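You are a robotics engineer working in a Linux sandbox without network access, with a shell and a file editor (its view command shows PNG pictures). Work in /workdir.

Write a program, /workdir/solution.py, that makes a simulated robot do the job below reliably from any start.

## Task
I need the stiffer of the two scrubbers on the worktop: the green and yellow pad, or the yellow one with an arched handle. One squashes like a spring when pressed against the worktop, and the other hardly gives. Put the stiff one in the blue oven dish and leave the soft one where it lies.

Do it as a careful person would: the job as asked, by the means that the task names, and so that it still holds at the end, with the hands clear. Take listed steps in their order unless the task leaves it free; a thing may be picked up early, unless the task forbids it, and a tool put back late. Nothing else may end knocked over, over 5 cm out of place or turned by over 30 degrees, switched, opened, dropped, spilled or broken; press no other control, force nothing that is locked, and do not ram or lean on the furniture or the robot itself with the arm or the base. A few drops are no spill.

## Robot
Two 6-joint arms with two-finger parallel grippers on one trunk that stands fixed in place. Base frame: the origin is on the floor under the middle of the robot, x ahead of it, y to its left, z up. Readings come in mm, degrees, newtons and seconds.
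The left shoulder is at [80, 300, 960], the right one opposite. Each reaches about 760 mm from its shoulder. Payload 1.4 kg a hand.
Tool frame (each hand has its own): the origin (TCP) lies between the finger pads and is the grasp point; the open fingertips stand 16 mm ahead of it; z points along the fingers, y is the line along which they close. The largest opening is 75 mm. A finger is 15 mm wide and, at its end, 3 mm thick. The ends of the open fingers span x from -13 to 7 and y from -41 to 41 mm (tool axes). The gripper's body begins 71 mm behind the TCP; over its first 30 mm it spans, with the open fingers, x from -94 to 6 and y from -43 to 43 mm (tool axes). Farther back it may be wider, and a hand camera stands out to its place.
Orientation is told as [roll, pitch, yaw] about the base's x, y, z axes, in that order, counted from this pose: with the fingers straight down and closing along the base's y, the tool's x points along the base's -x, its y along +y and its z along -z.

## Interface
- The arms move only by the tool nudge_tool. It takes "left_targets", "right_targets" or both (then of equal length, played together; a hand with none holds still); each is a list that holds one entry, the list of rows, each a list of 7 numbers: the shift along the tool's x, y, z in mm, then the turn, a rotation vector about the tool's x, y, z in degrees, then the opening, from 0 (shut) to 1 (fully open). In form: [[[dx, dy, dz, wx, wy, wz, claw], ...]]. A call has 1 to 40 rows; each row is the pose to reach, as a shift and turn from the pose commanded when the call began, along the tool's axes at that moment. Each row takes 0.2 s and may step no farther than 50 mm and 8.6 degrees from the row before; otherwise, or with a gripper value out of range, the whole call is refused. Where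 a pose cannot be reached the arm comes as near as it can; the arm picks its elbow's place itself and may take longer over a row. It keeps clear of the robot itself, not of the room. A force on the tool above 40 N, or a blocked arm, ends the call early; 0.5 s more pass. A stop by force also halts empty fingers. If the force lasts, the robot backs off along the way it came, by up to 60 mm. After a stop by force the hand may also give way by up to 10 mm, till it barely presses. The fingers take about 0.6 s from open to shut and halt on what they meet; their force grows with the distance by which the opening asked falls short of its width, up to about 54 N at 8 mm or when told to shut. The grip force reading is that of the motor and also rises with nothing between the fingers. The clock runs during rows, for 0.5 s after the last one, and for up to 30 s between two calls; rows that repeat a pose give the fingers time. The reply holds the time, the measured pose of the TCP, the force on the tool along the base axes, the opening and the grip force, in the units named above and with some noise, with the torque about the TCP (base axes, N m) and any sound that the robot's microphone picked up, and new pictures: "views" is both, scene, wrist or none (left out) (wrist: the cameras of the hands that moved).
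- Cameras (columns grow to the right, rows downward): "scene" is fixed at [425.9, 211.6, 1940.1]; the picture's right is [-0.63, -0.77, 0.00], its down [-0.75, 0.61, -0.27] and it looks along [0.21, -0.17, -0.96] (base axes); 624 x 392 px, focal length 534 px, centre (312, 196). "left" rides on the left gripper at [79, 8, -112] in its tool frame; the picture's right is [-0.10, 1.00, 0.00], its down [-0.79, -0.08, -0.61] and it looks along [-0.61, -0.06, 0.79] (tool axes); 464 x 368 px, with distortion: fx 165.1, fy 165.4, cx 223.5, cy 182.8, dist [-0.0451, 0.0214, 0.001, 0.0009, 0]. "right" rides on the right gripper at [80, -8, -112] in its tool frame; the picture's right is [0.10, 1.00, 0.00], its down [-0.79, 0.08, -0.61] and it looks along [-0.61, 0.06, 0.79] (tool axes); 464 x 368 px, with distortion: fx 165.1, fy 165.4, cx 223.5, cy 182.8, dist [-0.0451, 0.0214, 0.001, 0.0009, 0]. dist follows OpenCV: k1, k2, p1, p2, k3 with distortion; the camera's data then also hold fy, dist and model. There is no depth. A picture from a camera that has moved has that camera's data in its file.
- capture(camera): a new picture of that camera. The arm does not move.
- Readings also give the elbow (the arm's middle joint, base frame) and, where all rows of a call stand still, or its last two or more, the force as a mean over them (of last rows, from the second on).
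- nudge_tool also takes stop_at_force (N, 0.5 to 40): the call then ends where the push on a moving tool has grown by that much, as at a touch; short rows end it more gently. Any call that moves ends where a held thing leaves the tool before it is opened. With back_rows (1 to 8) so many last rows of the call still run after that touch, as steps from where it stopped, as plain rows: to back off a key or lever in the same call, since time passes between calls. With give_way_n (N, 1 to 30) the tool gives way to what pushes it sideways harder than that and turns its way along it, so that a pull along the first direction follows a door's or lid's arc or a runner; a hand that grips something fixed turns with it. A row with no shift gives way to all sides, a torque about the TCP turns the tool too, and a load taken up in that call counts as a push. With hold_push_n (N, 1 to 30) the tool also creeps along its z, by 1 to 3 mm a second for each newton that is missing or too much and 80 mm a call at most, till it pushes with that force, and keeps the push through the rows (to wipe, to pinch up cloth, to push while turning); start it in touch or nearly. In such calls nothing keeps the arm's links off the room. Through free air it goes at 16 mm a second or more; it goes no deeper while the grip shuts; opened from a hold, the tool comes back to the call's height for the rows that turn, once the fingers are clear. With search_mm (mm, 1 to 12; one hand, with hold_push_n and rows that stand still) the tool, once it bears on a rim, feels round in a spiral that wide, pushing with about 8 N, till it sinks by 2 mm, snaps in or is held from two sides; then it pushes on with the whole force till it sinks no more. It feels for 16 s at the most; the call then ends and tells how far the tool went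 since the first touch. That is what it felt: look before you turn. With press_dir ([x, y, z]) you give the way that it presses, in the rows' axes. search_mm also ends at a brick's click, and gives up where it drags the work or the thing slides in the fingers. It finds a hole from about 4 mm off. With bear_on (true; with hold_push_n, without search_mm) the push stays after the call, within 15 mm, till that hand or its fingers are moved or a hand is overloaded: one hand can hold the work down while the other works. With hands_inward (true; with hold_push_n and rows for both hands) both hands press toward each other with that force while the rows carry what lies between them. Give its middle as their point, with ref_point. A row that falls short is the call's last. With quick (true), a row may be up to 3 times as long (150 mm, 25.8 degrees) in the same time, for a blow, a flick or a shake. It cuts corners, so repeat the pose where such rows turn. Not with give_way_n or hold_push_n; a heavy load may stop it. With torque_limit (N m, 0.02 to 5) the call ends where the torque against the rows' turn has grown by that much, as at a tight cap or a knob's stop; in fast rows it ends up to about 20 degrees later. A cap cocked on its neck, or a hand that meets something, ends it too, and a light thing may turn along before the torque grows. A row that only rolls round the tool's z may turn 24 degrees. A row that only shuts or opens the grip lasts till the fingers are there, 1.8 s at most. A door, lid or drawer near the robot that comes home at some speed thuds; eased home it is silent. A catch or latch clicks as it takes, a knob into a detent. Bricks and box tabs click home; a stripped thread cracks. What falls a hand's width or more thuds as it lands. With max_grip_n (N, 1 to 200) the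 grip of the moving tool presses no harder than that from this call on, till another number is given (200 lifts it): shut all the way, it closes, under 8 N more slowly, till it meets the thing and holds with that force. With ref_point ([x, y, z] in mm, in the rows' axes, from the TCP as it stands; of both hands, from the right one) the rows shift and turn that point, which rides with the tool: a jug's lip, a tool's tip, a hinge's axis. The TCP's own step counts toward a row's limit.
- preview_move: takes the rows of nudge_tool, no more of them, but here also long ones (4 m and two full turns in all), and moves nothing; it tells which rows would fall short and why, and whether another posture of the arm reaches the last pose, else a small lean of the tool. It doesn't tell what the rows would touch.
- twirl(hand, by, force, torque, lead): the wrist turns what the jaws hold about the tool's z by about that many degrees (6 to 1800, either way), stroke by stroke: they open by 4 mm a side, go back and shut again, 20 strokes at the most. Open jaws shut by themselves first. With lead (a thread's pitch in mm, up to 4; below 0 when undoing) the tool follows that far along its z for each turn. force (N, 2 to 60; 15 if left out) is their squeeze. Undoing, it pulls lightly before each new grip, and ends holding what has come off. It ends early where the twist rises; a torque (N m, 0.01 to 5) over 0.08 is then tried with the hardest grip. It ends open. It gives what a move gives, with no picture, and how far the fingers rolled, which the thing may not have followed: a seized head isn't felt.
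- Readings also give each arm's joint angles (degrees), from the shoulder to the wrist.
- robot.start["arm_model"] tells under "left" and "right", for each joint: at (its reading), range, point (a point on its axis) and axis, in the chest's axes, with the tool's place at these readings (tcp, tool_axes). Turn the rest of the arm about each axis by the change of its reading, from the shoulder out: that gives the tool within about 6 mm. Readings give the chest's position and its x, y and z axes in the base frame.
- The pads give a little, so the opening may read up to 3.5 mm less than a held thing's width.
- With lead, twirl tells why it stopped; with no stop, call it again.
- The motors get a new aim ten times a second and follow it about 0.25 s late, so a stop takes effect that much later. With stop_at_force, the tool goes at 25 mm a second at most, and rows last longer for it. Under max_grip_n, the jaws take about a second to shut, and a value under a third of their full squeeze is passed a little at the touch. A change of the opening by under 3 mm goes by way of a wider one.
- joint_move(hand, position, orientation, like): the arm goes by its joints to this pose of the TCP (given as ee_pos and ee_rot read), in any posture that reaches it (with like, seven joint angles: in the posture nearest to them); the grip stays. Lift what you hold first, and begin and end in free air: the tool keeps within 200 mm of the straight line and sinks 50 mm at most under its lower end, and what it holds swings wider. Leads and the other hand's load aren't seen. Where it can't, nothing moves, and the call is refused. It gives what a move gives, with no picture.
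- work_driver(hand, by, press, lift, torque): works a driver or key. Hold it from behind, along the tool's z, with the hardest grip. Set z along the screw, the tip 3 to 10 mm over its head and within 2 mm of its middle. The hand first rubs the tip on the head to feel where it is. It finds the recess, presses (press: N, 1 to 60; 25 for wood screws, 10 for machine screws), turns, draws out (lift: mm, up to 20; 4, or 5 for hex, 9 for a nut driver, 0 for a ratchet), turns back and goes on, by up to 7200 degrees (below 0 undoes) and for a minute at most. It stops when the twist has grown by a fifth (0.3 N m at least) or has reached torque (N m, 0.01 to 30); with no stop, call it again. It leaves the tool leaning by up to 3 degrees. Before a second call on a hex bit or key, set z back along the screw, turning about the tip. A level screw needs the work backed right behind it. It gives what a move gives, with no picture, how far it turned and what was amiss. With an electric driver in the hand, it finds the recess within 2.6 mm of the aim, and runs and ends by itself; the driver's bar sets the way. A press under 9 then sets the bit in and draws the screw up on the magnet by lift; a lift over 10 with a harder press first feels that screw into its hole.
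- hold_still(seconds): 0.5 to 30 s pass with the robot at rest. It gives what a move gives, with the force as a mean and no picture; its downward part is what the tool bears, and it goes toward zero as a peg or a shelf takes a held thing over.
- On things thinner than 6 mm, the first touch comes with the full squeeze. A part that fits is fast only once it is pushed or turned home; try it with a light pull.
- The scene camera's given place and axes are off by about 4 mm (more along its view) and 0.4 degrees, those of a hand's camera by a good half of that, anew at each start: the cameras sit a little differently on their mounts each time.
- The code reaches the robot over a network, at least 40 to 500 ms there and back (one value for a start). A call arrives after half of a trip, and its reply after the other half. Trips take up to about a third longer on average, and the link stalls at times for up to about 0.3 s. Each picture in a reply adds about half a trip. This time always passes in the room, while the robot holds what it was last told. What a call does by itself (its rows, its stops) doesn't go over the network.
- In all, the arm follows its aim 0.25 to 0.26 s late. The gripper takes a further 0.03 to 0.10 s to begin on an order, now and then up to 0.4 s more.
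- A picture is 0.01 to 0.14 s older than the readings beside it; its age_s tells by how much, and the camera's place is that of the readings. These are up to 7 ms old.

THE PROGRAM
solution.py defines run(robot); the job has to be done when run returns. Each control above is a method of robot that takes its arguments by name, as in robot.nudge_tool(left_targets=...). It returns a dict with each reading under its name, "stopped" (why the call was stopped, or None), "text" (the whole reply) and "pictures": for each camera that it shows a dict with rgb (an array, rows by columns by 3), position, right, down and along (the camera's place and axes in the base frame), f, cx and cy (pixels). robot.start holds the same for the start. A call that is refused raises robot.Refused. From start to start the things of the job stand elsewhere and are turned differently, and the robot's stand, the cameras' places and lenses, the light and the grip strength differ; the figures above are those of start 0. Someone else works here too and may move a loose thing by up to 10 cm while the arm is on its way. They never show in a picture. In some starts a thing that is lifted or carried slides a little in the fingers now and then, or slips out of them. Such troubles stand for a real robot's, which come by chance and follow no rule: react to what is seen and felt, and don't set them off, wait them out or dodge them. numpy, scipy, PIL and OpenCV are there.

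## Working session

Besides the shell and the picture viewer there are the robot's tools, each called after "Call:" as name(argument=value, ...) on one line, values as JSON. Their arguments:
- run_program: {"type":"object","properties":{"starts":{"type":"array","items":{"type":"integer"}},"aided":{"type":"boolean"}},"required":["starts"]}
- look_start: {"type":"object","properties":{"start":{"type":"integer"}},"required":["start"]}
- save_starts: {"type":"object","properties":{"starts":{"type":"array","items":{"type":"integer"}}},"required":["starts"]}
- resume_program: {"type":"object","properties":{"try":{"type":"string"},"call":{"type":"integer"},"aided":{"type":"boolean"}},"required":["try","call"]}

Start 0 reads:
time_s: 0.0
left_ee_pos: [396.4, 298.0, 884.7]
left_ee_rot: [-0.1, 0.1, -0.5]
left_ft_force: [0.3, -0.5, -0.8]
left_moment: [0.01, 0.04, -0.01]
left_gripper_width: 74.8
left_finger_force: 0.0
left_joint angles: [0.3, 26.7, 0.0, 93.3, 60.1, 89.9, -0.2]
left_elbow: [198.3, 298.9, 1197.5]
right_ee_pos: [396.9, -302.4, 884.4]
right_ee_rot: [-0.3, 0.0, 0.1]
right_ft_force: [-0.2, -0.2, -0.3]
right_moment: [-0.02, 0.01, 0.0]
right_gripper_width: 74.9
right_finger_force: 0.1
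right_joint angles: [-0.2, 26.8, 0.0, 93.4, 59.9, 90.3, -0.3]
right_elbow: [199.6, -301.0, 1198.5]
chest position: [0.1, 0.1, 960.1]
chest axes: [[1.0, 0.0, 0.0], [0.0, 1.0, 0.0], [0.0, 0.0, 1.0]]
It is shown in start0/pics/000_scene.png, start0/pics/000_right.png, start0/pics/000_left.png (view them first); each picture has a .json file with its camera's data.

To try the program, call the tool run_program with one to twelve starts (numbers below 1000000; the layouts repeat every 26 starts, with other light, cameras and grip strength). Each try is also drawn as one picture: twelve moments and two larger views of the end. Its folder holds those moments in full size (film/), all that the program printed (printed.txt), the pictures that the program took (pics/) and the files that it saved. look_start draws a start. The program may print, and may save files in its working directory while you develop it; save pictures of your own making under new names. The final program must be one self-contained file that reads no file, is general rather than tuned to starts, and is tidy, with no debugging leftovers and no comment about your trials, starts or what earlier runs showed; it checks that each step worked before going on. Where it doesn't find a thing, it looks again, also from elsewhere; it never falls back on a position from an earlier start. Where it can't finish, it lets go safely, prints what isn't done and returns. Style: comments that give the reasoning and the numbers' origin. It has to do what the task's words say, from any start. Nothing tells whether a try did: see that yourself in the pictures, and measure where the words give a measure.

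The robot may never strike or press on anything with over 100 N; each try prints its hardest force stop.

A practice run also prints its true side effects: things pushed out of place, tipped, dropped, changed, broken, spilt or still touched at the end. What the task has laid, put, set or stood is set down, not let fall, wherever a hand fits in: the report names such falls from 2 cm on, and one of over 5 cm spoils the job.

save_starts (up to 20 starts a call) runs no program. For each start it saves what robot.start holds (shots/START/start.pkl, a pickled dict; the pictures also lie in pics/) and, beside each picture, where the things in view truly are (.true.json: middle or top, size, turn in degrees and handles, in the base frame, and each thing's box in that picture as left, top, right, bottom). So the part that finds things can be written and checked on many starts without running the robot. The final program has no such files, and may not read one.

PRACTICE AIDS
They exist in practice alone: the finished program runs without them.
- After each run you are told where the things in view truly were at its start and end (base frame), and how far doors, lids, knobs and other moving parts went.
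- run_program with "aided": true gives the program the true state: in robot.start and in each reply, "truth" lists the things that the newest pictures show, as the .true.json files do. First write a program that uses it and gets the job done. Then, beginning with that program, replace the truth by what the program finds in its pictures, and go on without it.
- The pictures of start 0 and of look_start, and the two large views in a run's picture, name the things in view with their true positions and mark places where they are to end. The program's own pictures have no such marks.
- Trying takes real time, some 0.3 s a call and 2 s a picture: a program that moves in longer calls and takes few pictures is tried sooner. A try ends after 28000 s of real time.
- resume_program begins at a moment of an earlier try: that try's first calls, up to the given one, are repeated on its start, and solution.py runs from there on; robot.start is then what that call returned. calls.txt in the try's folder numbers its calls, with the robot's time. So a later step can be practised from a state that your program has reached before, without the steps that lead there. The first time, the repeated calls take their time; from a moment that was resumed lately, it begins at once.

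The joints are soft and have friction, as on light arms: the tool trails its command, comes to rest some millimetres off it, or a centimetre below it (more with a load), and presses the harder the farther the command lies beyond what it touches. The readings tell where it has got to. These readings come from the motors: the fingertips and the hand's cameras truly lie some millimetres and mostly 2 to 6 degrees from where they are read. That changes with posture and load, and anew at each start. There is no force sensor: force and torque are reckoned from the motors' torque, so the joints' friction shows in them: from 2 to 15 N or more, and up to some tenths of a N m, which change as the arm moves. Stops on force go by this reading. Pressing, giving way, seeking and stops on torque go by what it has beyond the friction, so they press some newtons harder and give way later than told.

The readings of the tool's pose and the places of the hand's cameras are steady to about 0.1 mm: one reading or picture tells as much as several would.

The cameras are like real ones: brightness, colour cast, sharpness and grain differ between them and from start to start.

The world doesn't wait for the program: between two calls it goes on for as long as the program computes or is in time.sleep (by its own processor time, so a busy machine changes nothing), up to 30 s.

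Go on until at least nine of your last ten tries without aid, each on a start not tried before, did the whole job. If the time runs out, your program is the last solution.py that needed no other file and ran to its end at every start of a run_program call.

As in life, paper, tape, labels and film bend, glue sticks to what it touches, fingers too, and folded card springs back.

```bash
cd /workdir; ls -laR . | head -50; cat start0/pics/*.json; nproc; python3 -c "import cv2, scipy, numpy; print(cv2.__version__, scipy.__version__, numpy.__version__)"; pip list 2>/dev/null
```

```text
.:
total 16
drwxr-xr-x  4 agent agent 4096 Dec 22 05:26 .
drwxr-xr-x 22 root  root  4096 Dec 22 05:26 ..
drwxr-xr-x  2 agent agent 4096 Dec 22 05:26 pics
drwxr-xr-x  3 agent agent 4096 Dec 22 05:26 start0

./pics:
total 8
drwxr-xr-x 2 agent agent 4096 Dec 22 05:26 .
drwxr-xr-x 4 agent agent 4096 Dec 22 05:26 ..

./start0:
total 12
drwxr-xr-x 3 agent agent 4096 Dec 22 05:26 .
drwxr-xr-x 4 agent agent 4096 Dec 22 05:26 ..
drwxr-xr-x 2 agent agent 4096 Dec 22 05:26 pics

./start0/pics:
total 716
drwxr-xr-x 2 agent agent   4096 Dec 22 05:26 .
drwxr-xr-x 3 agent agent   4096 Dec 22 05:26 ..
-rw-r--r-- 1 agent agent    274 Jan  1  1970 000_left.json
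-rw-r--r-- 1 agent agent 201739 Jan  1  1970 000_left.png
-rw-r--r-- 1 agent agent    274 Jan  1  1970 000_right.json
-rw-r--r-- 1 agent agent 196755 Jan  1  1970 000_right.png
-rw-r--r-- 1 agent agent    196 Jan  1  1970 000_scene.json
-rw-r--r-- 1 agent agent 306037 Jan  1  1970 000_scene.png
{"position": [316.7, 306.3, 996.7], "right": [0.1068, 0.9942, -0.0028], "down": [0.7877, -0.0829, 0.6105], "along": [0.6068, -0.0674, -0.7921], "f": 165.1, "cx": 223.5, "cy": 182.8, "fy": 165.4, "dist": [-0.0451, 0.0214, 0.001, 0.0009, 0], "model": "radial", "age_s": 0.132}{"position": [317.8, -309.9, 996.3], "right": [-0.0987, 0.9951, -0.0053], "down": [0.7871, 0.0812, 0.6115], "along": [0.6089, 0.0562, -0.7913], "f": 165.1, "cx": 223.5, "cy": 182.8, "fy": 165.4, "dist": [-0.0451, 0.0214, 0.001, 0.0009, 0], "model": "radial", "age_s": 0.112}{"position": [425.9, 211.6, 1940.1], "right": [-0.634, -0.7733, 0.0], "down": [-0.7456, 0.6113, -0.2652], "along": [0.2051, -0.1682, -0.9642], "f": 533.8, "cx": 312.0, "cy": 196.0, "age_s": 0.113}2
4.12.0 1.16.1 2.3.5
```

View /workdir/start0/pics/000_scene.png

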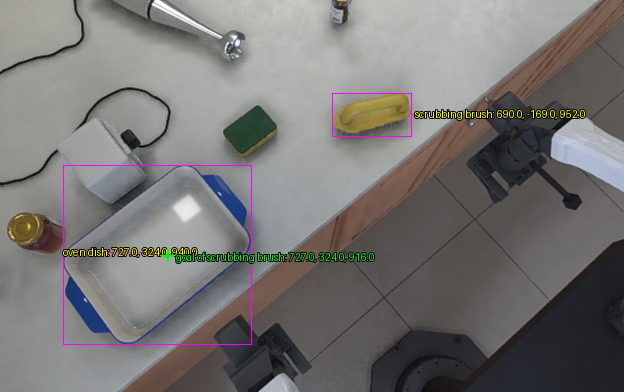

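View /workdir/start0/pics/000_right.png

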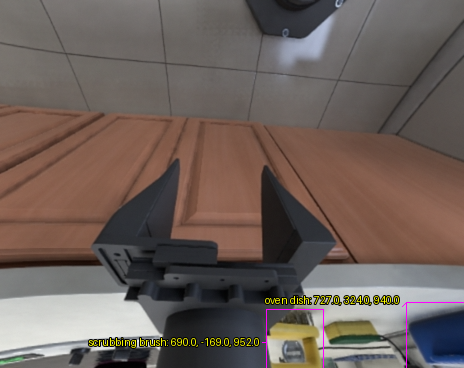

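View /workdir/start0/pics/000_left.png

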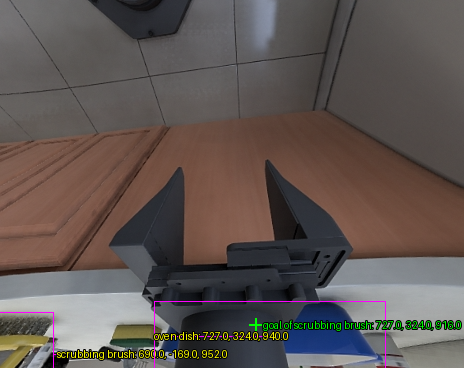

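Call:
save_starts(starts=[0,1,2,3,4,5,6,7,8,9,10,11,12,13,14,15,16,17,18,19])

```text
shots/0: start.pkl, pics/000_scene.true.json, pics/000_right.true.json, pics/000_left.true.json
shots/1: start.pkl, pics/000_scene.true.json, pics/000_right.true.json, pics/000_left.true.json
shots/2: start.pkl, pics/000_scene.true.json, pics/000_right.true.json, pics/000_left.true.json
shots/3: start.pkl, pics/000_scene.true.json, pics/000_right.true.json, pics/000_left.true.json
shots/4: start.pkl, pics/000_scene.true.json, pics/000_right.true.json, pics/000_left.true.json
shots/5: start.pkl, pics/000_scene.true.json, pics/000_right.true.json, pics/000_left.true.json
shots/6: start.pkl, pics/000_scene.true.json, pics/000_right.true.json, pics/000_left.true.json
shots/7: start.pkl, pics/000_scene.true.json, pics/000_right.true.json, pics/000_left.true.json
shots/8: start.pkl, pics/000_scene.true.json, pics/000_right.true.json, pics/000_left.true.json
shots/9: start.pkl, pics/000_scene.true.json, pics/000_right.true.json, pics/000_left.true.json
shots/10: start.pkl, pics/000_scene.true.json, pics/000_right.true.json, pics/000_left.true.json
shots/11: start.pkl, pics/000_scene.true.json, pics/000_right.true.json, pics/000_left.true.json
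shots/12: start.pkl, pics/000_scene.true.json, pics/000_right.true.json, pics/000_left.true.json
shots/13: start.pkl, pics/000_scene.true.json, pics/000_right.true.json, pics/000_left.true.json
shots/14: start.pkl, pics/000_scene.true.json, pics/000_right.true.json, pics/000_left.true.json
shots/15: start.pkl, pics/000_scene.true.json, pics/000_right.true.json, pics/000_left.true.json
shots/16: start.pkl, pics/000_scene.true.json, pics/000_right.true.json, pics/000_left.true.json
shots/17: start.pkl, pics/000_scene.true.json, pics/000_right.true.json, pics/000_left.true.json
shots/18: start.pkl, pics/000_scene.true.json, pics/000_right.true.json, pics/000_left.true.json
shots/19: start.pkl, pics/000_scene.true.json, pics/000_right.true.json, pics/000_left.true.json
```

```bash
cd /workdir; ls shots/0 shots/0/pics; for i in 0 1 2 3; do cat shots/$i/pics/000_scene.true.json; echo; done; python3 -c "
import pickle
d=pickle.load(open('shots/0/start.pkl','rb'))
for k,v in d.items():
    if k=='pictures':
        for c,p in v.items(): print(c,{a:(b if a!='rgb' else b.shape) for a,b in p.items()})
    else: print(k,repr(v))
"
```

```text
shots/0:
pics
start.pkl

shots/0/pics:
000_left.json
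000_left.png
000_left.true.json
000_right.json
000_right.png
000_right.true.json
000_scene.json
000_scene.png
000_scene.true.json
{"time_s": 0.0, "things": [{"name": "scrubbing brush", "centre": [690.0, -169.0, 952.0], "size": [163.0, 63.0, 84.0], "yaw": 64.0, "tilt": 0, "foot_top_z": [910.0, 994.0], "handles": [[685.0, -177.0, 985.0]], "box": [332, 93, 411, 136]}, {"name": "baking dish", "top": [727.0, 324.0, 916.0], "size": [256.0, 176.0], "yaw": 91.0}, {"name": "oven dish", "centre": [727.0, 324.0, 940.0], "size": [350.0, 220.0, 60.0], "yaw": 91.0, "tilt": 0, "foot_top_z": [910.0, 970.0], "handles": [[728.0, 157.0, 966.0], [726.0, 491.0, 966.0]], "box": [63, 165, 251, 344]}]}
{"time_s": 0.0, "things": [{"name": "scrubbing brush", "centre": [688.0, -212.0, 952.0], "size": [163.0, 63.0, 84.0], "yaw": 146.0, "tilt": 0, "foot_top_z": [910.0, 994.0], "handles": [[696.0, -217.0, 985.0]], "box": [353, 95, 378, 156]}, {"name": "baking dish", "top": [668.0, 253.0, 916.0], "size": [256.0, 176.0], "yaw": 110.0}, {"name": "oven dish", "centre": [668.0, 253.0, 940.0], "size": [350.0, 220.0, 60.0], "yaw": 110.0, "tilt": 0, "foot_top_z": [910.0, 970.0], "handles": [[724.0, 96.0, 966.0], [612.0, 410.0, 966.0]], "box": [136, 143, 274, 278]}, {"name": "pantry cupboard left door", "centre": [544.0, -189.0, 483.0], "handles": [[513.0, -351.0, 782.0]], "moves": "turns", "axis": [0.0, 0.0, -1.0], "pivot": [537.0, 5.0, 0.0], "now": 0.0, "shut_open": [0.0, 100.0], "box": [315, 164, 436, 262]}]}
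{"time_s": 0.0, "things": [{"name": "scrubbing brush", "centre": [617.0, -31.0, 952.0], "size": [163.0, 63.0, 84.0], "yaw": 141.0, "tilt": 0, "foot_top_z": [910.0, 994.0], "handles": [[624.0, -37.0, 985.0]], "box": [347, 202, 433, 239]}, {"name": "baking dish", "top": [635.0, 285.0, 916.0], "size": [256.0, 176.0], "yaw": -77.0}, {"name": "oven dish", "centre": [635.0, 285.0, 940.0], "size": [350.0, 220.0, 60.0], "yaw": -77.0, "tilt": 0, "foot_top_z": [910.0, 970.0], "handles": [[597.0, 448.0, 966.0], [673.0, 122.0, 966.0]], "box": [185, 20, 365, 180]}, {"name": "pantry cupboard left door", "centre": [544.0, -239.0, 483.0], "handles": [[513.0, -401.0, 782.0]], "moves": "turns", "axis": [0.0, 0.0, -1.0], "pivot": [537.0, -45.0, 0.0], "now": 0.0, "shut_open": [0.0, 100.0], "box": [344, 251, 467, 360]}]}
{"time_s": 0.0, "things": [{"name": "scrubbing brush", "centre": [684.0, -153.0, 952.0], "size": [163.0, 63.0, 84.0], "yaw": 81.0, "tilt": 0, "foot_top_z": [910.0, 994.0], "handles": [[683.0, -163.0, 985.0]], "box": [128, 208, 210, 261]}, {"name": "baking dish", "top": [641.0, 349.0, 916.0], "size": [256.0, 176.0], "yaw": 80.0}, {"name": "oven dish", "centre": [641.0, 349.0, 940.0], "size": [350.0, 220.0, 60.0], "yaw": 80.0, "tilt": 0, "foot_top_z": [910.0, 970.0], "handles": [[613.0, 184.0, 966.0], [669.0, 514.0, 966.0]], "box": [342, 205, 539, 378]}, {"name": "pantry cupboard left door", "centre": [544.0, -189.0, 483.0], "handles": [[513.0, -351.0, 782.0]], "moves": "turns", "axis": [0.0, 0.0, -1.0], "pivot": [537.0, 5.0, 0.0], "now": 0.0, "shut_open": [0.0, 100.0]}]}
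stopped None
text 'time_s: 0.0\nleft_ee_pos: [396.4, 298.0, 884.7]\nleft_ee_rot: [-0.1, 0.1, -0.5]\nleft_ft_force: [0.3, -0.5, -0.8]\nleft_moment: [0.01, 0.04, -0.01]\nleft_gripper_width: 74.8\nleft_finger_force: 0.0\nleft_joint angles: [0.3, 26.7, 0.0, 93.3, 60.1, 89.9, -0.2]\nleft_elbow: [198.3, 298.9, 1197.5]\nright_ee_pos: [396.9, -302.4, 884.4]\nright_ee_rot: [-0.3, 0.0, 0.1]\nright_ft_force: [-0.2, -0.2, -0.3]\nright_moment: [-0.02, 0.01, 0.0]\nright_gripper_width: 74.9\nright_finger_force: 0.1\nright_joint angles: [-0.2, 26.8, 0.0, 93.4, 59.9, 90.3, -0.3]\nright_elbow: [199.6, -301.0, 1198.5]\nchest position: [0.1, 0.1, 960.1]\nchest axes: [[1.0, 0.0, 0.0], [0.0, 1.0, 0.0], [0.0, 0.0, 1.0]]'
time_s 0.0
left_ee_pos [396.4, 298.0, 884.7]
left_ee_rot [-0.1, 0.1, -0.5]
left_ft_force [0.3, -0.5, -0.8]
left_moment [0.01, 0.04, -0.01]
left_gripper_width 74.8
left_finger_force 0.0
left_joint angles [0.3, 26.7, 0.0, 93.3, 60.1, 89.9, -0.2]
left_elbow [198.3, 298.9, 1197.5]
right_ee_pos [396.9, -302.4, 884.4]
right_ee_rot [-0.3, 0.0, 0.1]
right_ft_force [-0.2, -0.2, -0.3]
right_moment [-0.02, 0.01, 0.0]
right_gripper_width 74.9
right_finger_force 0.1
right_joint angles [-0.2, 26.8, 0.0, 93.4, 59.9, 90.3, -0.3]
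right_elbow [199.6, -301.0, 1198.5]
chest position [0.1, 0.1, 960.1]
chest axes [[1.0, 0.0, 0.0], [0.0, 1.0, 0.0], [0.0, 0.0, 1.0]]
scene {'position': array([ 425.9,  211.6, 1940.1]), 'right': array([-0.634 , -0.7733,  0.    ]), 'down': array([-0.7456,  0.6113, -0.2652]), 'along': array([ 0.2051, -0.1682, -0.9642]), 'f': 533.8, 'cx': 312.0, 'cy': 196.0, 'age_s': 0.113, 'rgb': (392, 624, 3)}
right {'position': array([ 317.8, -309.9,  996.3]), 'right': array([-0.0987,  0.9951, -0.0053]), 'down': array([0.7871, 0.0812, 0.6115]), 'along': array([ 0.6089,  0.0562, -0.7913]), 'f': 165.1, 'cx': 223.5, 'cy': 182.8, 'fy': 165.4, 'dist': array([-0.0451,  0.0214,  0.001 ,  0.0009,  0.    ]), 'model': 'radial', 'age_s': 0.112, 'rgb': (368, 464, 3)}
left {'position': array([316.7, 306.3, 996.7]), 'right': array([ 0.1068,  0.9942, -0.0028]), 'down': array([ 0.7877, -0.0829,  0.6105]), 'along': array([ 0.6068, -0.0674, -0.7921]), 'f': 165.1, 'cx': 223.5, 'cy': 182.8, 'fy': 165.4, 'dist': array([-0.0451,  0.0214,  0.001 ,  0.0009,  0.    ]), 'model': 'radial', 'age_s': 0.132, 'rgb': (368, 464, 3)}
arm_model {'left': {'at': [0.27, 26.74, 0.0, 93.28, 60.11, 89.85, -0.23], 'range': [[-148.0, 173.0], [-88.0, 118.0], [0.0, 0.0], [2.0, 175.0], [-88.0, 88.0], [2.0, 178.0], [-118.0, 118.0]], 'point': [[60.0, 300.0, -40.9], [80.0, 299.9, 0.0], [80.0, 299.9, 0.0], [198.8, 299.3, 235.8], [440.9, 298.2, 165.1], [480.3, 298.0, 91.1], [440.7, 298.1, 55.8]], 'axis': [[0.0, 0.0, -1.0], [0.0048, 1.0, 0.0], [0.0, 0.0, 0.0], [0.0048, 1.0, 0.0], [0.0048, 1.0, 0.0], [1.0, -0.0048, -0.0022], [0.0022, 0.0025, 1.0]], 'slides': [False, False, False, False, False, False, False], 'tcp': [396.4, 298.1, -75.1], 'tool_axes': [[-1.0, 0.0088, 0.0022], [0.0088, 1.0, -0.0025], [-0.0022, -0.0025, -1.0]]}, 'right': {'at':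 [-0.23, 26.76, 0.0, 93.35, 59.89, 90.31, -0.33], 'range': [[-148.0, 173.0], [-88.0, 118.0], [0.0, 0.0], [2.0, 175.0], [-88.0, 88.0], [2.0, 178.0], [-118.0, 118.0]], 'point': [[60.0, -300.0, -40.9], [80.0, -300.1, 0.0], [80.0, -300.1, 0.0], [198.9, -300.5, 235.7], [440.9, -301.5, 164.7], [480.4, -301.7, 90.7], [440.9, -301.7, 55.4]], 'axis': [[0.0, 0.0, 1.0], [0.0041, 1.0, 0.0], [0.0, 0.0, 0.0], [0.0041, 1.0, 0.0], [0.0041, 1.0, 0.0], [-1.0, 0.0041, -0.0001], [0.0, -0.0055, -1.0]], 'slides': [False, False, False, False, False, False, False], 'tcp': [396.9, -302.5, -75.6], 'tool_axes': [[-1.0, -0.0016, 0.0], [-0.0016, 1.0, -0.0055], [0.0, -0.0055, -1.0]]}}
```

Call:
save_starts(starts=[20,21,22,23,24,25,26,27,28,29,30,31,32,33,34,35,36,37,38,39])

```text
shots/20: start.pkl, pics/000_scene.true.json, pics/000_right.true.json, pics/000_left.true.json
shots/21: start.pkl, pics/000_scene.true.json, pics/000_right.true.json, pics/000_left.true.json
shots/22: start.pkl, pics/000_scene.true.json, pics/000_right.true.json, pics/000_left.true.json
shots/23: start.pkl, pics/000_scene.true.json, pics/000_right.true.json, pics/000_left.true.json
shots/24: start.pkl, pics/000_scene.true.json, pics/000_right.true.json, pics/000_left.true.json
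shots/25: start.pkl, pics/000_scene.true.json, pics/000_right.true.json, pics/000_left.true.json
shots/26: start.pkl, pics/000_scene.true.json, pics/000_right.true.json, pics/000_left.true.json
shots/27: start.pkl, pics/000_scene.true.json, pics/000_right.true.json, pics/000_left.true.json
shots/28: start.pkl, pics/000_scene.true.json, pics/000_right.true.json, pics/000_left.true.json
shots/29: start.pkl, pics/000_scene.true.json, pics/000_right.true.json, pics/000_left.true.json
shots/30: start.pkl, pics/000_scene.true.json, pics/000_right.true.json, pics/000_left.true.json
shots/31: start.pkl, pics/000_scene.true.json, pics/000_right.true.json, pics/000_left.true.json
shots/32: start.pkl, pics/000_scene.true.json, pics/000_right.true.json, pics/000_left.true.json
shots/33: start.pkl, pics/000_scene.true.json, pics/000_right.true.json, pics/000_left.true.json
shots/34: start.pkl, pics/000_scene.true.json, pics/000_right.true.json, pics/000_left.true.json
shots/35: start.pkl, pics/000_scene.true.json, pics/000_right.true.json, pics/000_left.true.json
shots/36: start.pkl, pics/000_scene.true.json, pics/000_right.true.json, pics/000_left.true.json
shots/37: start.pkl, pics/000_scene.true.json, pics/000_right.true.json, pics/000_left.true.json
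shots/38: start.pkl, pics/000_scene.true.json, pics/000_right.true.json, pics/000_left.true.json
shots/39: start.pkl, pics/000_scene.true.json, pics/000_right.true.json, pics/000_left.true.json
```

```bash
cd /workdir; mkdir -p dev; cat > dev/mont.py <<'E'
import pickle, json, cv2, numpy as np, sys
def mont(ims, cols):
    h=max(i.shape[0] for i in ims); w=max(i.shape[1] for i in ims)
    rows=(len(ims)+cols-1)//cols
    M=np.zeros((rows*h,cols*w,3),np.uint8)
    for k,i in enumerate(ims):
        M[(k//cols)*h:(k//cols)*h+i.shape[0],(k%cols)*w:(k%cols)*w+i.shape[1]]=i
    return M
if __name__=='__main__':
    for b in range(0,36,9):
        ims=[]
        for s in range(b,b+9):
            d=pickle.load(open(f'shots/{s}/start.pkl','rb'))
            im=d['pictures']['scene']['rgb'][...,::-1].copy()
            cv2.putText(im,str(s),(5,20),0,0.7,(0,0,255),2)
            ims.append(im)
        cv2.imwrite(f'dev/m{b}.png',mont(ims,3))
E
python3 dev/mont.py
python3 - <<'E'
import json,pickle,numpy as np
for s in range(40):
    d=pickle.load(open(f'/workdir/shots/{s}/start.pkl','rb'))
    t=json.load(open(f'/workdir/shots/{s}/pics/000_scene.true.json'))['things']
    p=d['pictures']['scene']
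    print(s,p['position'],p['f'],p['rgb'].shape,d['left_ee_pos'],d['chest position'],[(x['name'],x.get('centre'),x.get('size'),x.get('yaw')) for x in t if x['name'] not in('baking dish',) and 'door' not in x['name']])
E
```

```text
0 [ 425.9  211.6 1940.1] 533.8 (392, 624, 3) [396.4, 298.0, 884.7] [0.1, 0.1, 960.1] [('scrubbing brush', [690.0, -169.0, 952.0], [163.0, 63.0, 84.0], 64.0), ('oven dish', [727.0, 324.0, 940.0], [350.0, 220.0, 60.0], 91.0)]
1 [ 260.3  168.8 2239.9] 538.5 (392, 624, 3) [397.8, 300.7, 885.4] [-0.1, 0.0, 959.9] [('scrubbing brush', [688.0, -212.0, 952.0], [163.0, 63.0, 84.0], 146.0), ('oven dish', [668.0, 253.0, 940.0], [350.0, 220.0, 60.0], 110.0)]
2 [ 468.7   26.1 1934.8] 522.5 (392, 624, 3) [397.6, 298.0, 885.5] [0.1, 0.0, 959.8] [('scrubbing brush', [617.0, -31.0, 952.0], [163.0, 63.0, 84.0], 141.0), ('oven dish', [635.0, 285.0, 940.0], [350.0, 220.0, 60.0], -77.0)]
3 [ 724.7  137.7 1955.5] 538.5 (392, 624, 3) [396.6, 300.4, 887.8] [-0.1, 0.1, 959.9] [('scrubbing brush', [684.0, -153.0, 952.0], [163.0, 63.0, 84.0], 81.0), ('oven dish', [641.0, 349.0, 940.0], [350.0, 220.0, 60.0], 80.0)]
4 [ 339.6 -151.8 1855.5] 456.6 (392, 624, 3) [397.4, 303.2, 884.8] [-0.1, 0.1, 960.1] [('scrubbing brush', [632.0, -235.0, 952.0], [163.0, 63.0, 84.0], -130.0), ('oven dish', [663.0, 205.0, 940.0], [350.0, 220.0, 60.0], -82.0)]
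5 [ 474.1 -384.  1987.9] 454.0 (392, 624, 3) [302.6, 300.1, 891.7] [0.0, -0.0, 960.1] [('scrubbing brush', [565.0, -376.0, 952.0], [163.0, 63.0, 84.0], 146.0), ('oven dish', [571.0, 117.0, 940.0], [350.0, 220.0, 60.0], -84.0)]
6 [ 413.6  247.3 1852.7] 456.4 (392, 624, 3) [305.7, 300.4, 885.3] [-0.1, 0.2, 960.0] [('scrubbing brush', [643.0, -116.0, 952.0], [163.0, 63.0, 84.0], -97.0), ('oven dish', [587.0, 219.0, 940.0], [350.0, 220.0, 60.0], -95.0), ('spice jar', [815.0, -280.0, 960.0], [43.0, 43.0, 100.0], 110.0), ('sponge', [755.0, -70.0, 926.0], None, None), ('lid', [815.0, -280.0, 1004.0], [39.0, 39.0, 18.0], 110.0)]
7 [ 546.3   40.9 1997. ] 453.5 (392, 624, 3) [397.4, 299.4, 886.3] [0.0, 0.1, 960.0] [('scrubbing brush', [530.0, -308.0, 952.0], [163.0, 63.0, 84.0], -94.0), ('oven dish', [619.0, 129.0, 940.0], [350.0, 220.0, 60.0], 82.0), ('honey jar', [800.0, 480.0, 958.0], [70.0, 70.0, 96.0], 90.0)]
8 [ 341.7 -203.5 1844.2] 477.9 (392, 624, 3) [393.8, 302.4, 889.6] [0.2, -0.0, 960.0] [('scrubbing brush', [591.0, -131.0, 952.0], [163.0, 63.0, 84.0], -133.0), ('oven dish', [685.0, 197.0, 940.0], [350.0, 220.0, 60.0], -99.0), ('sponge', [770.0, -108.0, 926.0], None, None)]
9 [ 304.7 -153.2 1894.5] 538.5 (392, 624, 3) [397.3, 297.0, 885.3] [0.0, 0.0, 960.0] [('scrubbing brush', [706.0, -375.0, 952.0], [163.0, 63.0, 84.0], -169.0), ('oven dish', [658.0, 146.0, 940.0], [350.0, 220.0, 60.0], 73.0), ('sponge', [721.0, -120.0, 926.0], None, None)]
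10 [ 420.5  319.  1938.2] 512.1 (392, 624, 3) [398.1, 298.8, 885.5] [-0.0, -0.1, 960.1] [('scrubbing brush', [591.0, -39.0, 952.0], [163.0, 63.0, 84.0], 10.0), ('oven dish', [660.0, 391.0, 940.0], [350.0, 220.0, 60.0], 90.0), ('sponge', [770.0, 131.0, 926.0], None, None)]
11 [ 575.6  229.6 1855.7] 434.5 (392, 624, 3) [397.1, 297.3, 885.1] [0.0, 0.1, 960.1] [('scrubbing brush', [602.0, -241.0, 952.0], [163.0, 63.0, 84.0], -174.0), ('oven dish', [655.0, 163.0, 940.0], [350.0, 220.0, 60.0], -80.0), ('sponge', [770.0, -154.0, 926.0], None, None)]
12 [ 502.5 -202.6 1893.4] 485.9 (392, 624, 3) [397.9, 300.1, 886.0] [-0.2, -0.1, 960.0] [('scrubbing brush', [698.0, -159.0, 952.0], [163.0, 63.0, 84.0], -171.0), ('oven dish', [677.0, 255.0, 940.0], [350.0, 220.0, 60.0], -87.0)]
13 [ 310.8   13.3 1881.9] 538.5 (392, 624, 3) [398.1, 300.9, 885.2] [0.1, -0.1, 960.1] [('scrubbing brush', [578.0, -243.0, 952.0], [163.0, 63.0, 84.0], 62.0), ('oven dish', [610.0, 293.0, 940.0], [350.0, 220.0, 60.0], 90.0), ('sponge', [720.0, 33.0, 926.0], None, None), ('spice jar', [815.0, -280.0, 960.0], [43.0, 43.0, 100.0], 110.0), ('lid', [815.0, -280.0, 1004.0], [39.0, 39.0, 18.0], 110.0), ('honey jar', [800.0, 480.0, 958.0], [70.0, 70.0, 96.0], 90.0), ('blender plug', [830.0, 247.0, 978.0], [30.0, 47.0, 43.0], 0.0)]
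14 [ 738.7  398.  2178.3] 518.4 (392, 624, 3) [396.8, 299.3, 885.3] [-0.1, -0.0, 959.9] [('scrubbing brush', [576.0, -280.0, 952.0], [163.0, 63.0, 84.0], 89.0), ('oven dish', [642.0, 267.0, 940.0], [350.0, 220.0, 60.0], -92.0), ('sponge', [724.0, -70.0, 926.0], None, None)]
15 [ 436.2   33.7 2275.1] 538.5 (392, 624, 3) [396.6, 300.4, 886.3] [0.0, -0.1, 959.9] [('scrubbing brush', [633.0, -233.0, 952.0], [163.0, 63.0, 84.0], -12.0), ('oven dish', [652.0, 268.0, 940.0], [350.0, 220.0, 60.0], 84.0)]
16 [ 706.8 -190.3 1859.2] 481.7 (392, 624, 3) [398.8, 298.8, 885.3] [-0.0, -0.0, 960.1] [('scrubbing brush', [579.0, -267.0, 952.0], [163.0, 63.0, 84.0], -143.0), ('oven dish', [624.0, 102.0, 940.0], [350.0, 220.0, 60.0], 110.0), ('sponge', [720.0, -183.0, 926.0], None, None), ('honey jar', [800.0, 480.0, 958.0], [70.0, 70.0, 96.0], 90.0), ('blender plug', [830.0, 247.0, 978.0], [30.0, 47.0, 43.0], 0.0)]
17 [ 489.1 -249.  1886.3] 458.1 (392, 624, 3) [397.2, 301.9, 885.1] [-0.2, 0.2, 960.1] [('scrubbing brush', [640.0, -170.0, 952.0], [163.0, 63.0, 84.0], 77.0), ('oven dish', [707.0, 262.0, 940.0], [350.0, 220.0, 60.0], -84.0)]
18 [ 722.7  272.5 1986.4] 493.4 (392, 624, 3) [397.4, 297.4, 886.3] [-0.1, -0.0, 960.0] [('scrubbing brush', [733.0, -136.0, 952.0], [163.0, 63.0, 84.0], -119.0), ('oven dish', [643.0, 414.0, 940.0], [350.0, 220.0, 60.0], 98.0), ('sponge', [770.0, 123.0, 926.0], None, None)]
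19 [ 383.4 -428.7 1953.9] 480.0 (392, 624, 3) [306.5, 300.1, 885.5] [0.0, -0.0, 959.9] [('scrubbing brush', [593.0, -336.0, 952.0], [163.0, 63.0, 84.0], 118.0), ('oven dish', [569.0, 195.0, 940.0], [350.0, 220.0, 60.0], 89.0)]
20 [ 141.4  153.2 2168.1] 538.5 (392, 624, 3) [397.3, 302.7, 885.8] [-0.1, 0.0, 960.1] [('scrubbing brush', [681.0, -319.0, 952.0], [163.0, 63.0, 84.0], 39.0), ('oven dish', [683.0, 207.0, 940.0], [350.0, 220.0, 60.0], 71.0), ('sponge', [770.0, -108.0, 926.0], None, None)]
21 [ 906.9 -287.2 2213.9] 538.5 (392, 624, 3) [305.8, 300.2, 1033.6] [-0.0, 0.0, 959.9] [('scrubbing brush', [613.0, -299.0, 952.0], [163.0, 63.0, 84.0], 180.0), ('oven dish', [487.0, 168.0, 940.0], [350.0, 220.0, 60.0], 7.0), ('blender plug', [680.0, 347.0, 978.0], [30.0, 47.0, 43.0], 0.0), ('lid', [650.0, 580.0, 1002.0], [60.0, 59.0, 14.0], 90.0), ('front right burner knob', [667.0, -415.0, 926.0], None, None), ('back right burner knob', [667.0, -515.0, 926.0], None, None)]
22 [ 488.6   30.9 1932.7] 415.8 (392, 624, 3) [397.9, 300.7, 885.3] [0.0, -0.1, 960.1] [('scrubbing brush', [710.0, -337.0, 952.0], [163.0, 63.0, 84.0], -125.0), ('oven dish', [620.0, 84.0, 940.0], [350.0, 220.0, 60.0], 86.0), ('sponge', [770.0, -164.0, 926.0], None, None)]
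23 [ 538.2   49.1 1892.9] 443.0 (392, 624, 3) [396.8, 301.2, 886.0] [0.1, -0.1, 960.1] [('scrubbing brush', [606.0, -228.0, 952.0], [163.0, 63.0, 84.0], 116.0), ('oven dish', [663.0, 159.0, 940.0], [350.0, 220.0, 60.0], 68.0), ('sponge', [770.0, -136.0, 926.0], None, None)]
24 [ 334.3 -167.5 1862.5] 388.5 (392, 624, 3) [398.1, 300.8, 885.7] [-0.1, -0.1, 959.9] [('scrubbing brush', [602.0, -246.0, 952.0], [163.0, 63.0, 84.0], 98.0), ('oven dish', [647.0, 288.0, 940.0], [350.0, 220.0, 60.0], 98.0)]
25 [ 585.3  131.1 1927.3] 470.0 (392, 624, 3) [308.6, 302.0, 885.6] [0.3, 0.1, 959.9] [('scrubbing brush', [716.0, -283.0, 952.0], [163.0, 63.0, 84.0], 106.0), ('oven dish', [625.0, 155.0, 940.0], [350.0, 220.0, 60.0], -74.0), ('sponge', [720.0, -107.0, 926.0], None, None), ('spice jar', [815.0, -280.0, 960.0], [43.0, 43.0, 100.0], 110.0), ('lid', [815.0, -280.0, 1004.0], [39.0, 39.0, 18.0], 110.0)]
26 [ 631.1  209.3 1958.6] 406.6 (392, 624, 3) [396.8, 300.3, 885.2] [-0.3, 0.0, 960.0] [('scrubbing brush', [690.0, -169.0, 952.0], [163.0, 63.0, 84.0], 64.0), ('oven dish', [727.0, 324.0, 940.0], [350.0, 220.0, 60.0], 91.0)]
27 [ 586.8 -222.  1898.8] 443.7 (392, 624, 3) [397.4, 296.9, 885.0] [0.2, -0.1, 960.0] [('scrubbing brush', [688.0, -212.0, 952.0], [163.0, 63.0, 84.0], 146.0), ('oven dish', [668.0, 253.0, 940.0], [350.0, 220.0, 60.0], 110.0)]
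28 [ 811.2  275.  1877.7] 538.5 (392, 624, 3) [397.3, 302.3, 884.8] [0.1, 0.1, 960.0] [('scrubbing brush', [617.0, -31.0, 952.0], [163.0, 63.0, 84.0], 141.0), ('oven dish', [635.0, 285.0, 940.0], [350.0, 220.0, 60.0], -77.0)]
29 [ 401.1 -182.4 1910.8] 440.7 (392, 624, 3) [396.5, 298.5, 887.7] [0.1, -0.0, 960.1] [('scrubbing brush', [684.0, -153.0, 952.0], [163.0, 63.0, 84.0], 81.0), ('oven dish', [641.0, 349.0, 940.0], [350.0, 220.0, 60.0], 80.0)]
30 [ 521.  -134.5 1891.1] 444.9 (392, 624, 3) [398.0, 300.5, 884.8] [-0.0, -0.0, 959.9] [('scrubbing brush', [632.0, -235.0, 952.0], [163.0, 63.0, 84.0], -130.0), ('oven dish', [663.0, 205.0, 940.0], [350.0, 220.0, 60.0], -82.0)]
31 [ 485.4 -297.8 2005.9] 432.1 (392, 624, 3) [302.7, 299.9, 890.2] [0.0, -0.1, 960.1] [('scrubbing brush', [565.0, -376.0, 952.0], [163.0, 63.0, 84.0], 146.0), ('oven dish', [571.0, 117.0, 940.0], [350.0, 220.0, 60.0], -84.0)]
32 [ 383.9  172.3 1865.9] 496.2 (392, 624, 3) [305.0, 301.1, 884.3] [-0.1, 0.2, 960.1] [('scrubbing brush', [643.0, -116.0, 952.0], [163.0, 63.0, 84.0], -97.0), ('oven dish', [587.0, 219.0, 940.0], [350.0, 220.0, 60.0], -95.0), ('spice jar', [815.0, -280.0, 960.0], [43.0, 43.0, 100.0], 110.0), ('sponge', [755.0, -70.0, 926.0], None, None)]
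33 [ 440.7  -56.2 2009.4] 538.5 (392, 624, 3) [397.8, 299.6, 886.6] [0.2, -0.1, 960.2] [('scrubbing brush', [530.0, -308.0, 952.0], [163.0, 63.0, 84.0], -94.0), ('oven dish', [619.0, 129.0, 940.0], [350.0, 220.0, 60.0], 82.0), ('honey jar', [800.0, 480.0, 958.0], [70.0, 70.0, 96.0], 90.0), ('blender plug', [830.0, 247.0, 978.0], [30.0, 47.0, 43.0], 0.0)]
34 [ 680.5  264.1 1860.4] 459.0 (392, 624, 3) [394.3, 301.4, 889.7] [-0.1, 0.1, 959.9] [('scrubbing brush', [591.0, -131.0, 952.0], [163.0, 63.0, 84.0], -133.0), ('oven dish', [685.0, 197.0, 940.0], [350.0, 220.0, 60.0], -99.0), ('sponge', [770.0, -108.0, 926.0], None, None)]
35 [ 661.8  -10.5 1943.7] 528.3 (392, 624, 3) [397.5, 297.4, 885.9] [-0.1, 0.0, 960.0] [('scrubbing brush', [706.0, -375.0, 952.0], [163.0, 63.0, 84.0], -169.0), ('oven dish', [658.0, 146.0, 940.0], [350.0, 220.0, 60.0], 73.0), ('sponge', [721.0, -120.0, 926.0], None, None)]
36 [ 412.8  408.8 1910.5] 468.2 (392, 624, 3) [398.5, 297.8, 886.2] [-0.0, 0.2, 960.1] [('scrubbing brush', [591.0, -39.0, 952.0], [163.0, 63.0, 84.0], 10.0), ('oven dish', [660.0, 391.0, 940.0], [350.0, 220.0, 60.0], 90.0), ('sponge', [770.0, 131.0, 926.0], None, None)]
37 [ 530.1   71.7 1884.1] 432.6 (392, 624, 3) [397.2, 302.4, 885.4] [0.2, -0.0, 960.0] [('scrubbing brush', [602.0, -241.0, 952.0], [163.0, 63.0, 84.0], -174.0), ('oven dish', [655.0, 163.0, 940.0], [350.0, 220.0, 60.0], -80.0), ('sponge', [770.0, -154.0, 926.0], None, None)]
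38 [ 892.4   -2.7 1879.5] 538.5 (392, 624, 3) [396.8, 303.2, 885.6] [0.2, -0.1, 959.9] [('scrubbing brush', [698.0, -159.0, 952.0], [163.0, 63.0, 84.0], -171.0), ('oven dish', [677.0, 255.0, 940.0], [350.0, 220.0, 60.0], -87.0)]
39 [ 564.4   82.7 1904.3] 399.0 (392, 624, 3) [397.7, 299.2, 884.7] [0.1, -0.1, 960.0] [('scrubbing brush', [578.0, -243.0, 952.0], [163.0, 63.0, 84.0], 62.0), ('oven dish', [610.0, 293.0, 940.0], [350.0, 220.0, 60.0], 90.0), ('sponge', [720.0, 33.0, 926.0], None, None), ('spice jar', [815.0, -280.0, 960.0], [43.0, 43.0, 100.0], 110.0), ('lid', [815.0, -280.0, 1004.0], [39.0, 39.0, 18.0], 110.0), ('honey jar', [800.0, 480.0, 958.0], [70.0, 70.0, 96.0], 90.0), ('blender plug', [830.0, 247.0, 978.0], [30.0, 47.0, 43.0], 0.0)]
```

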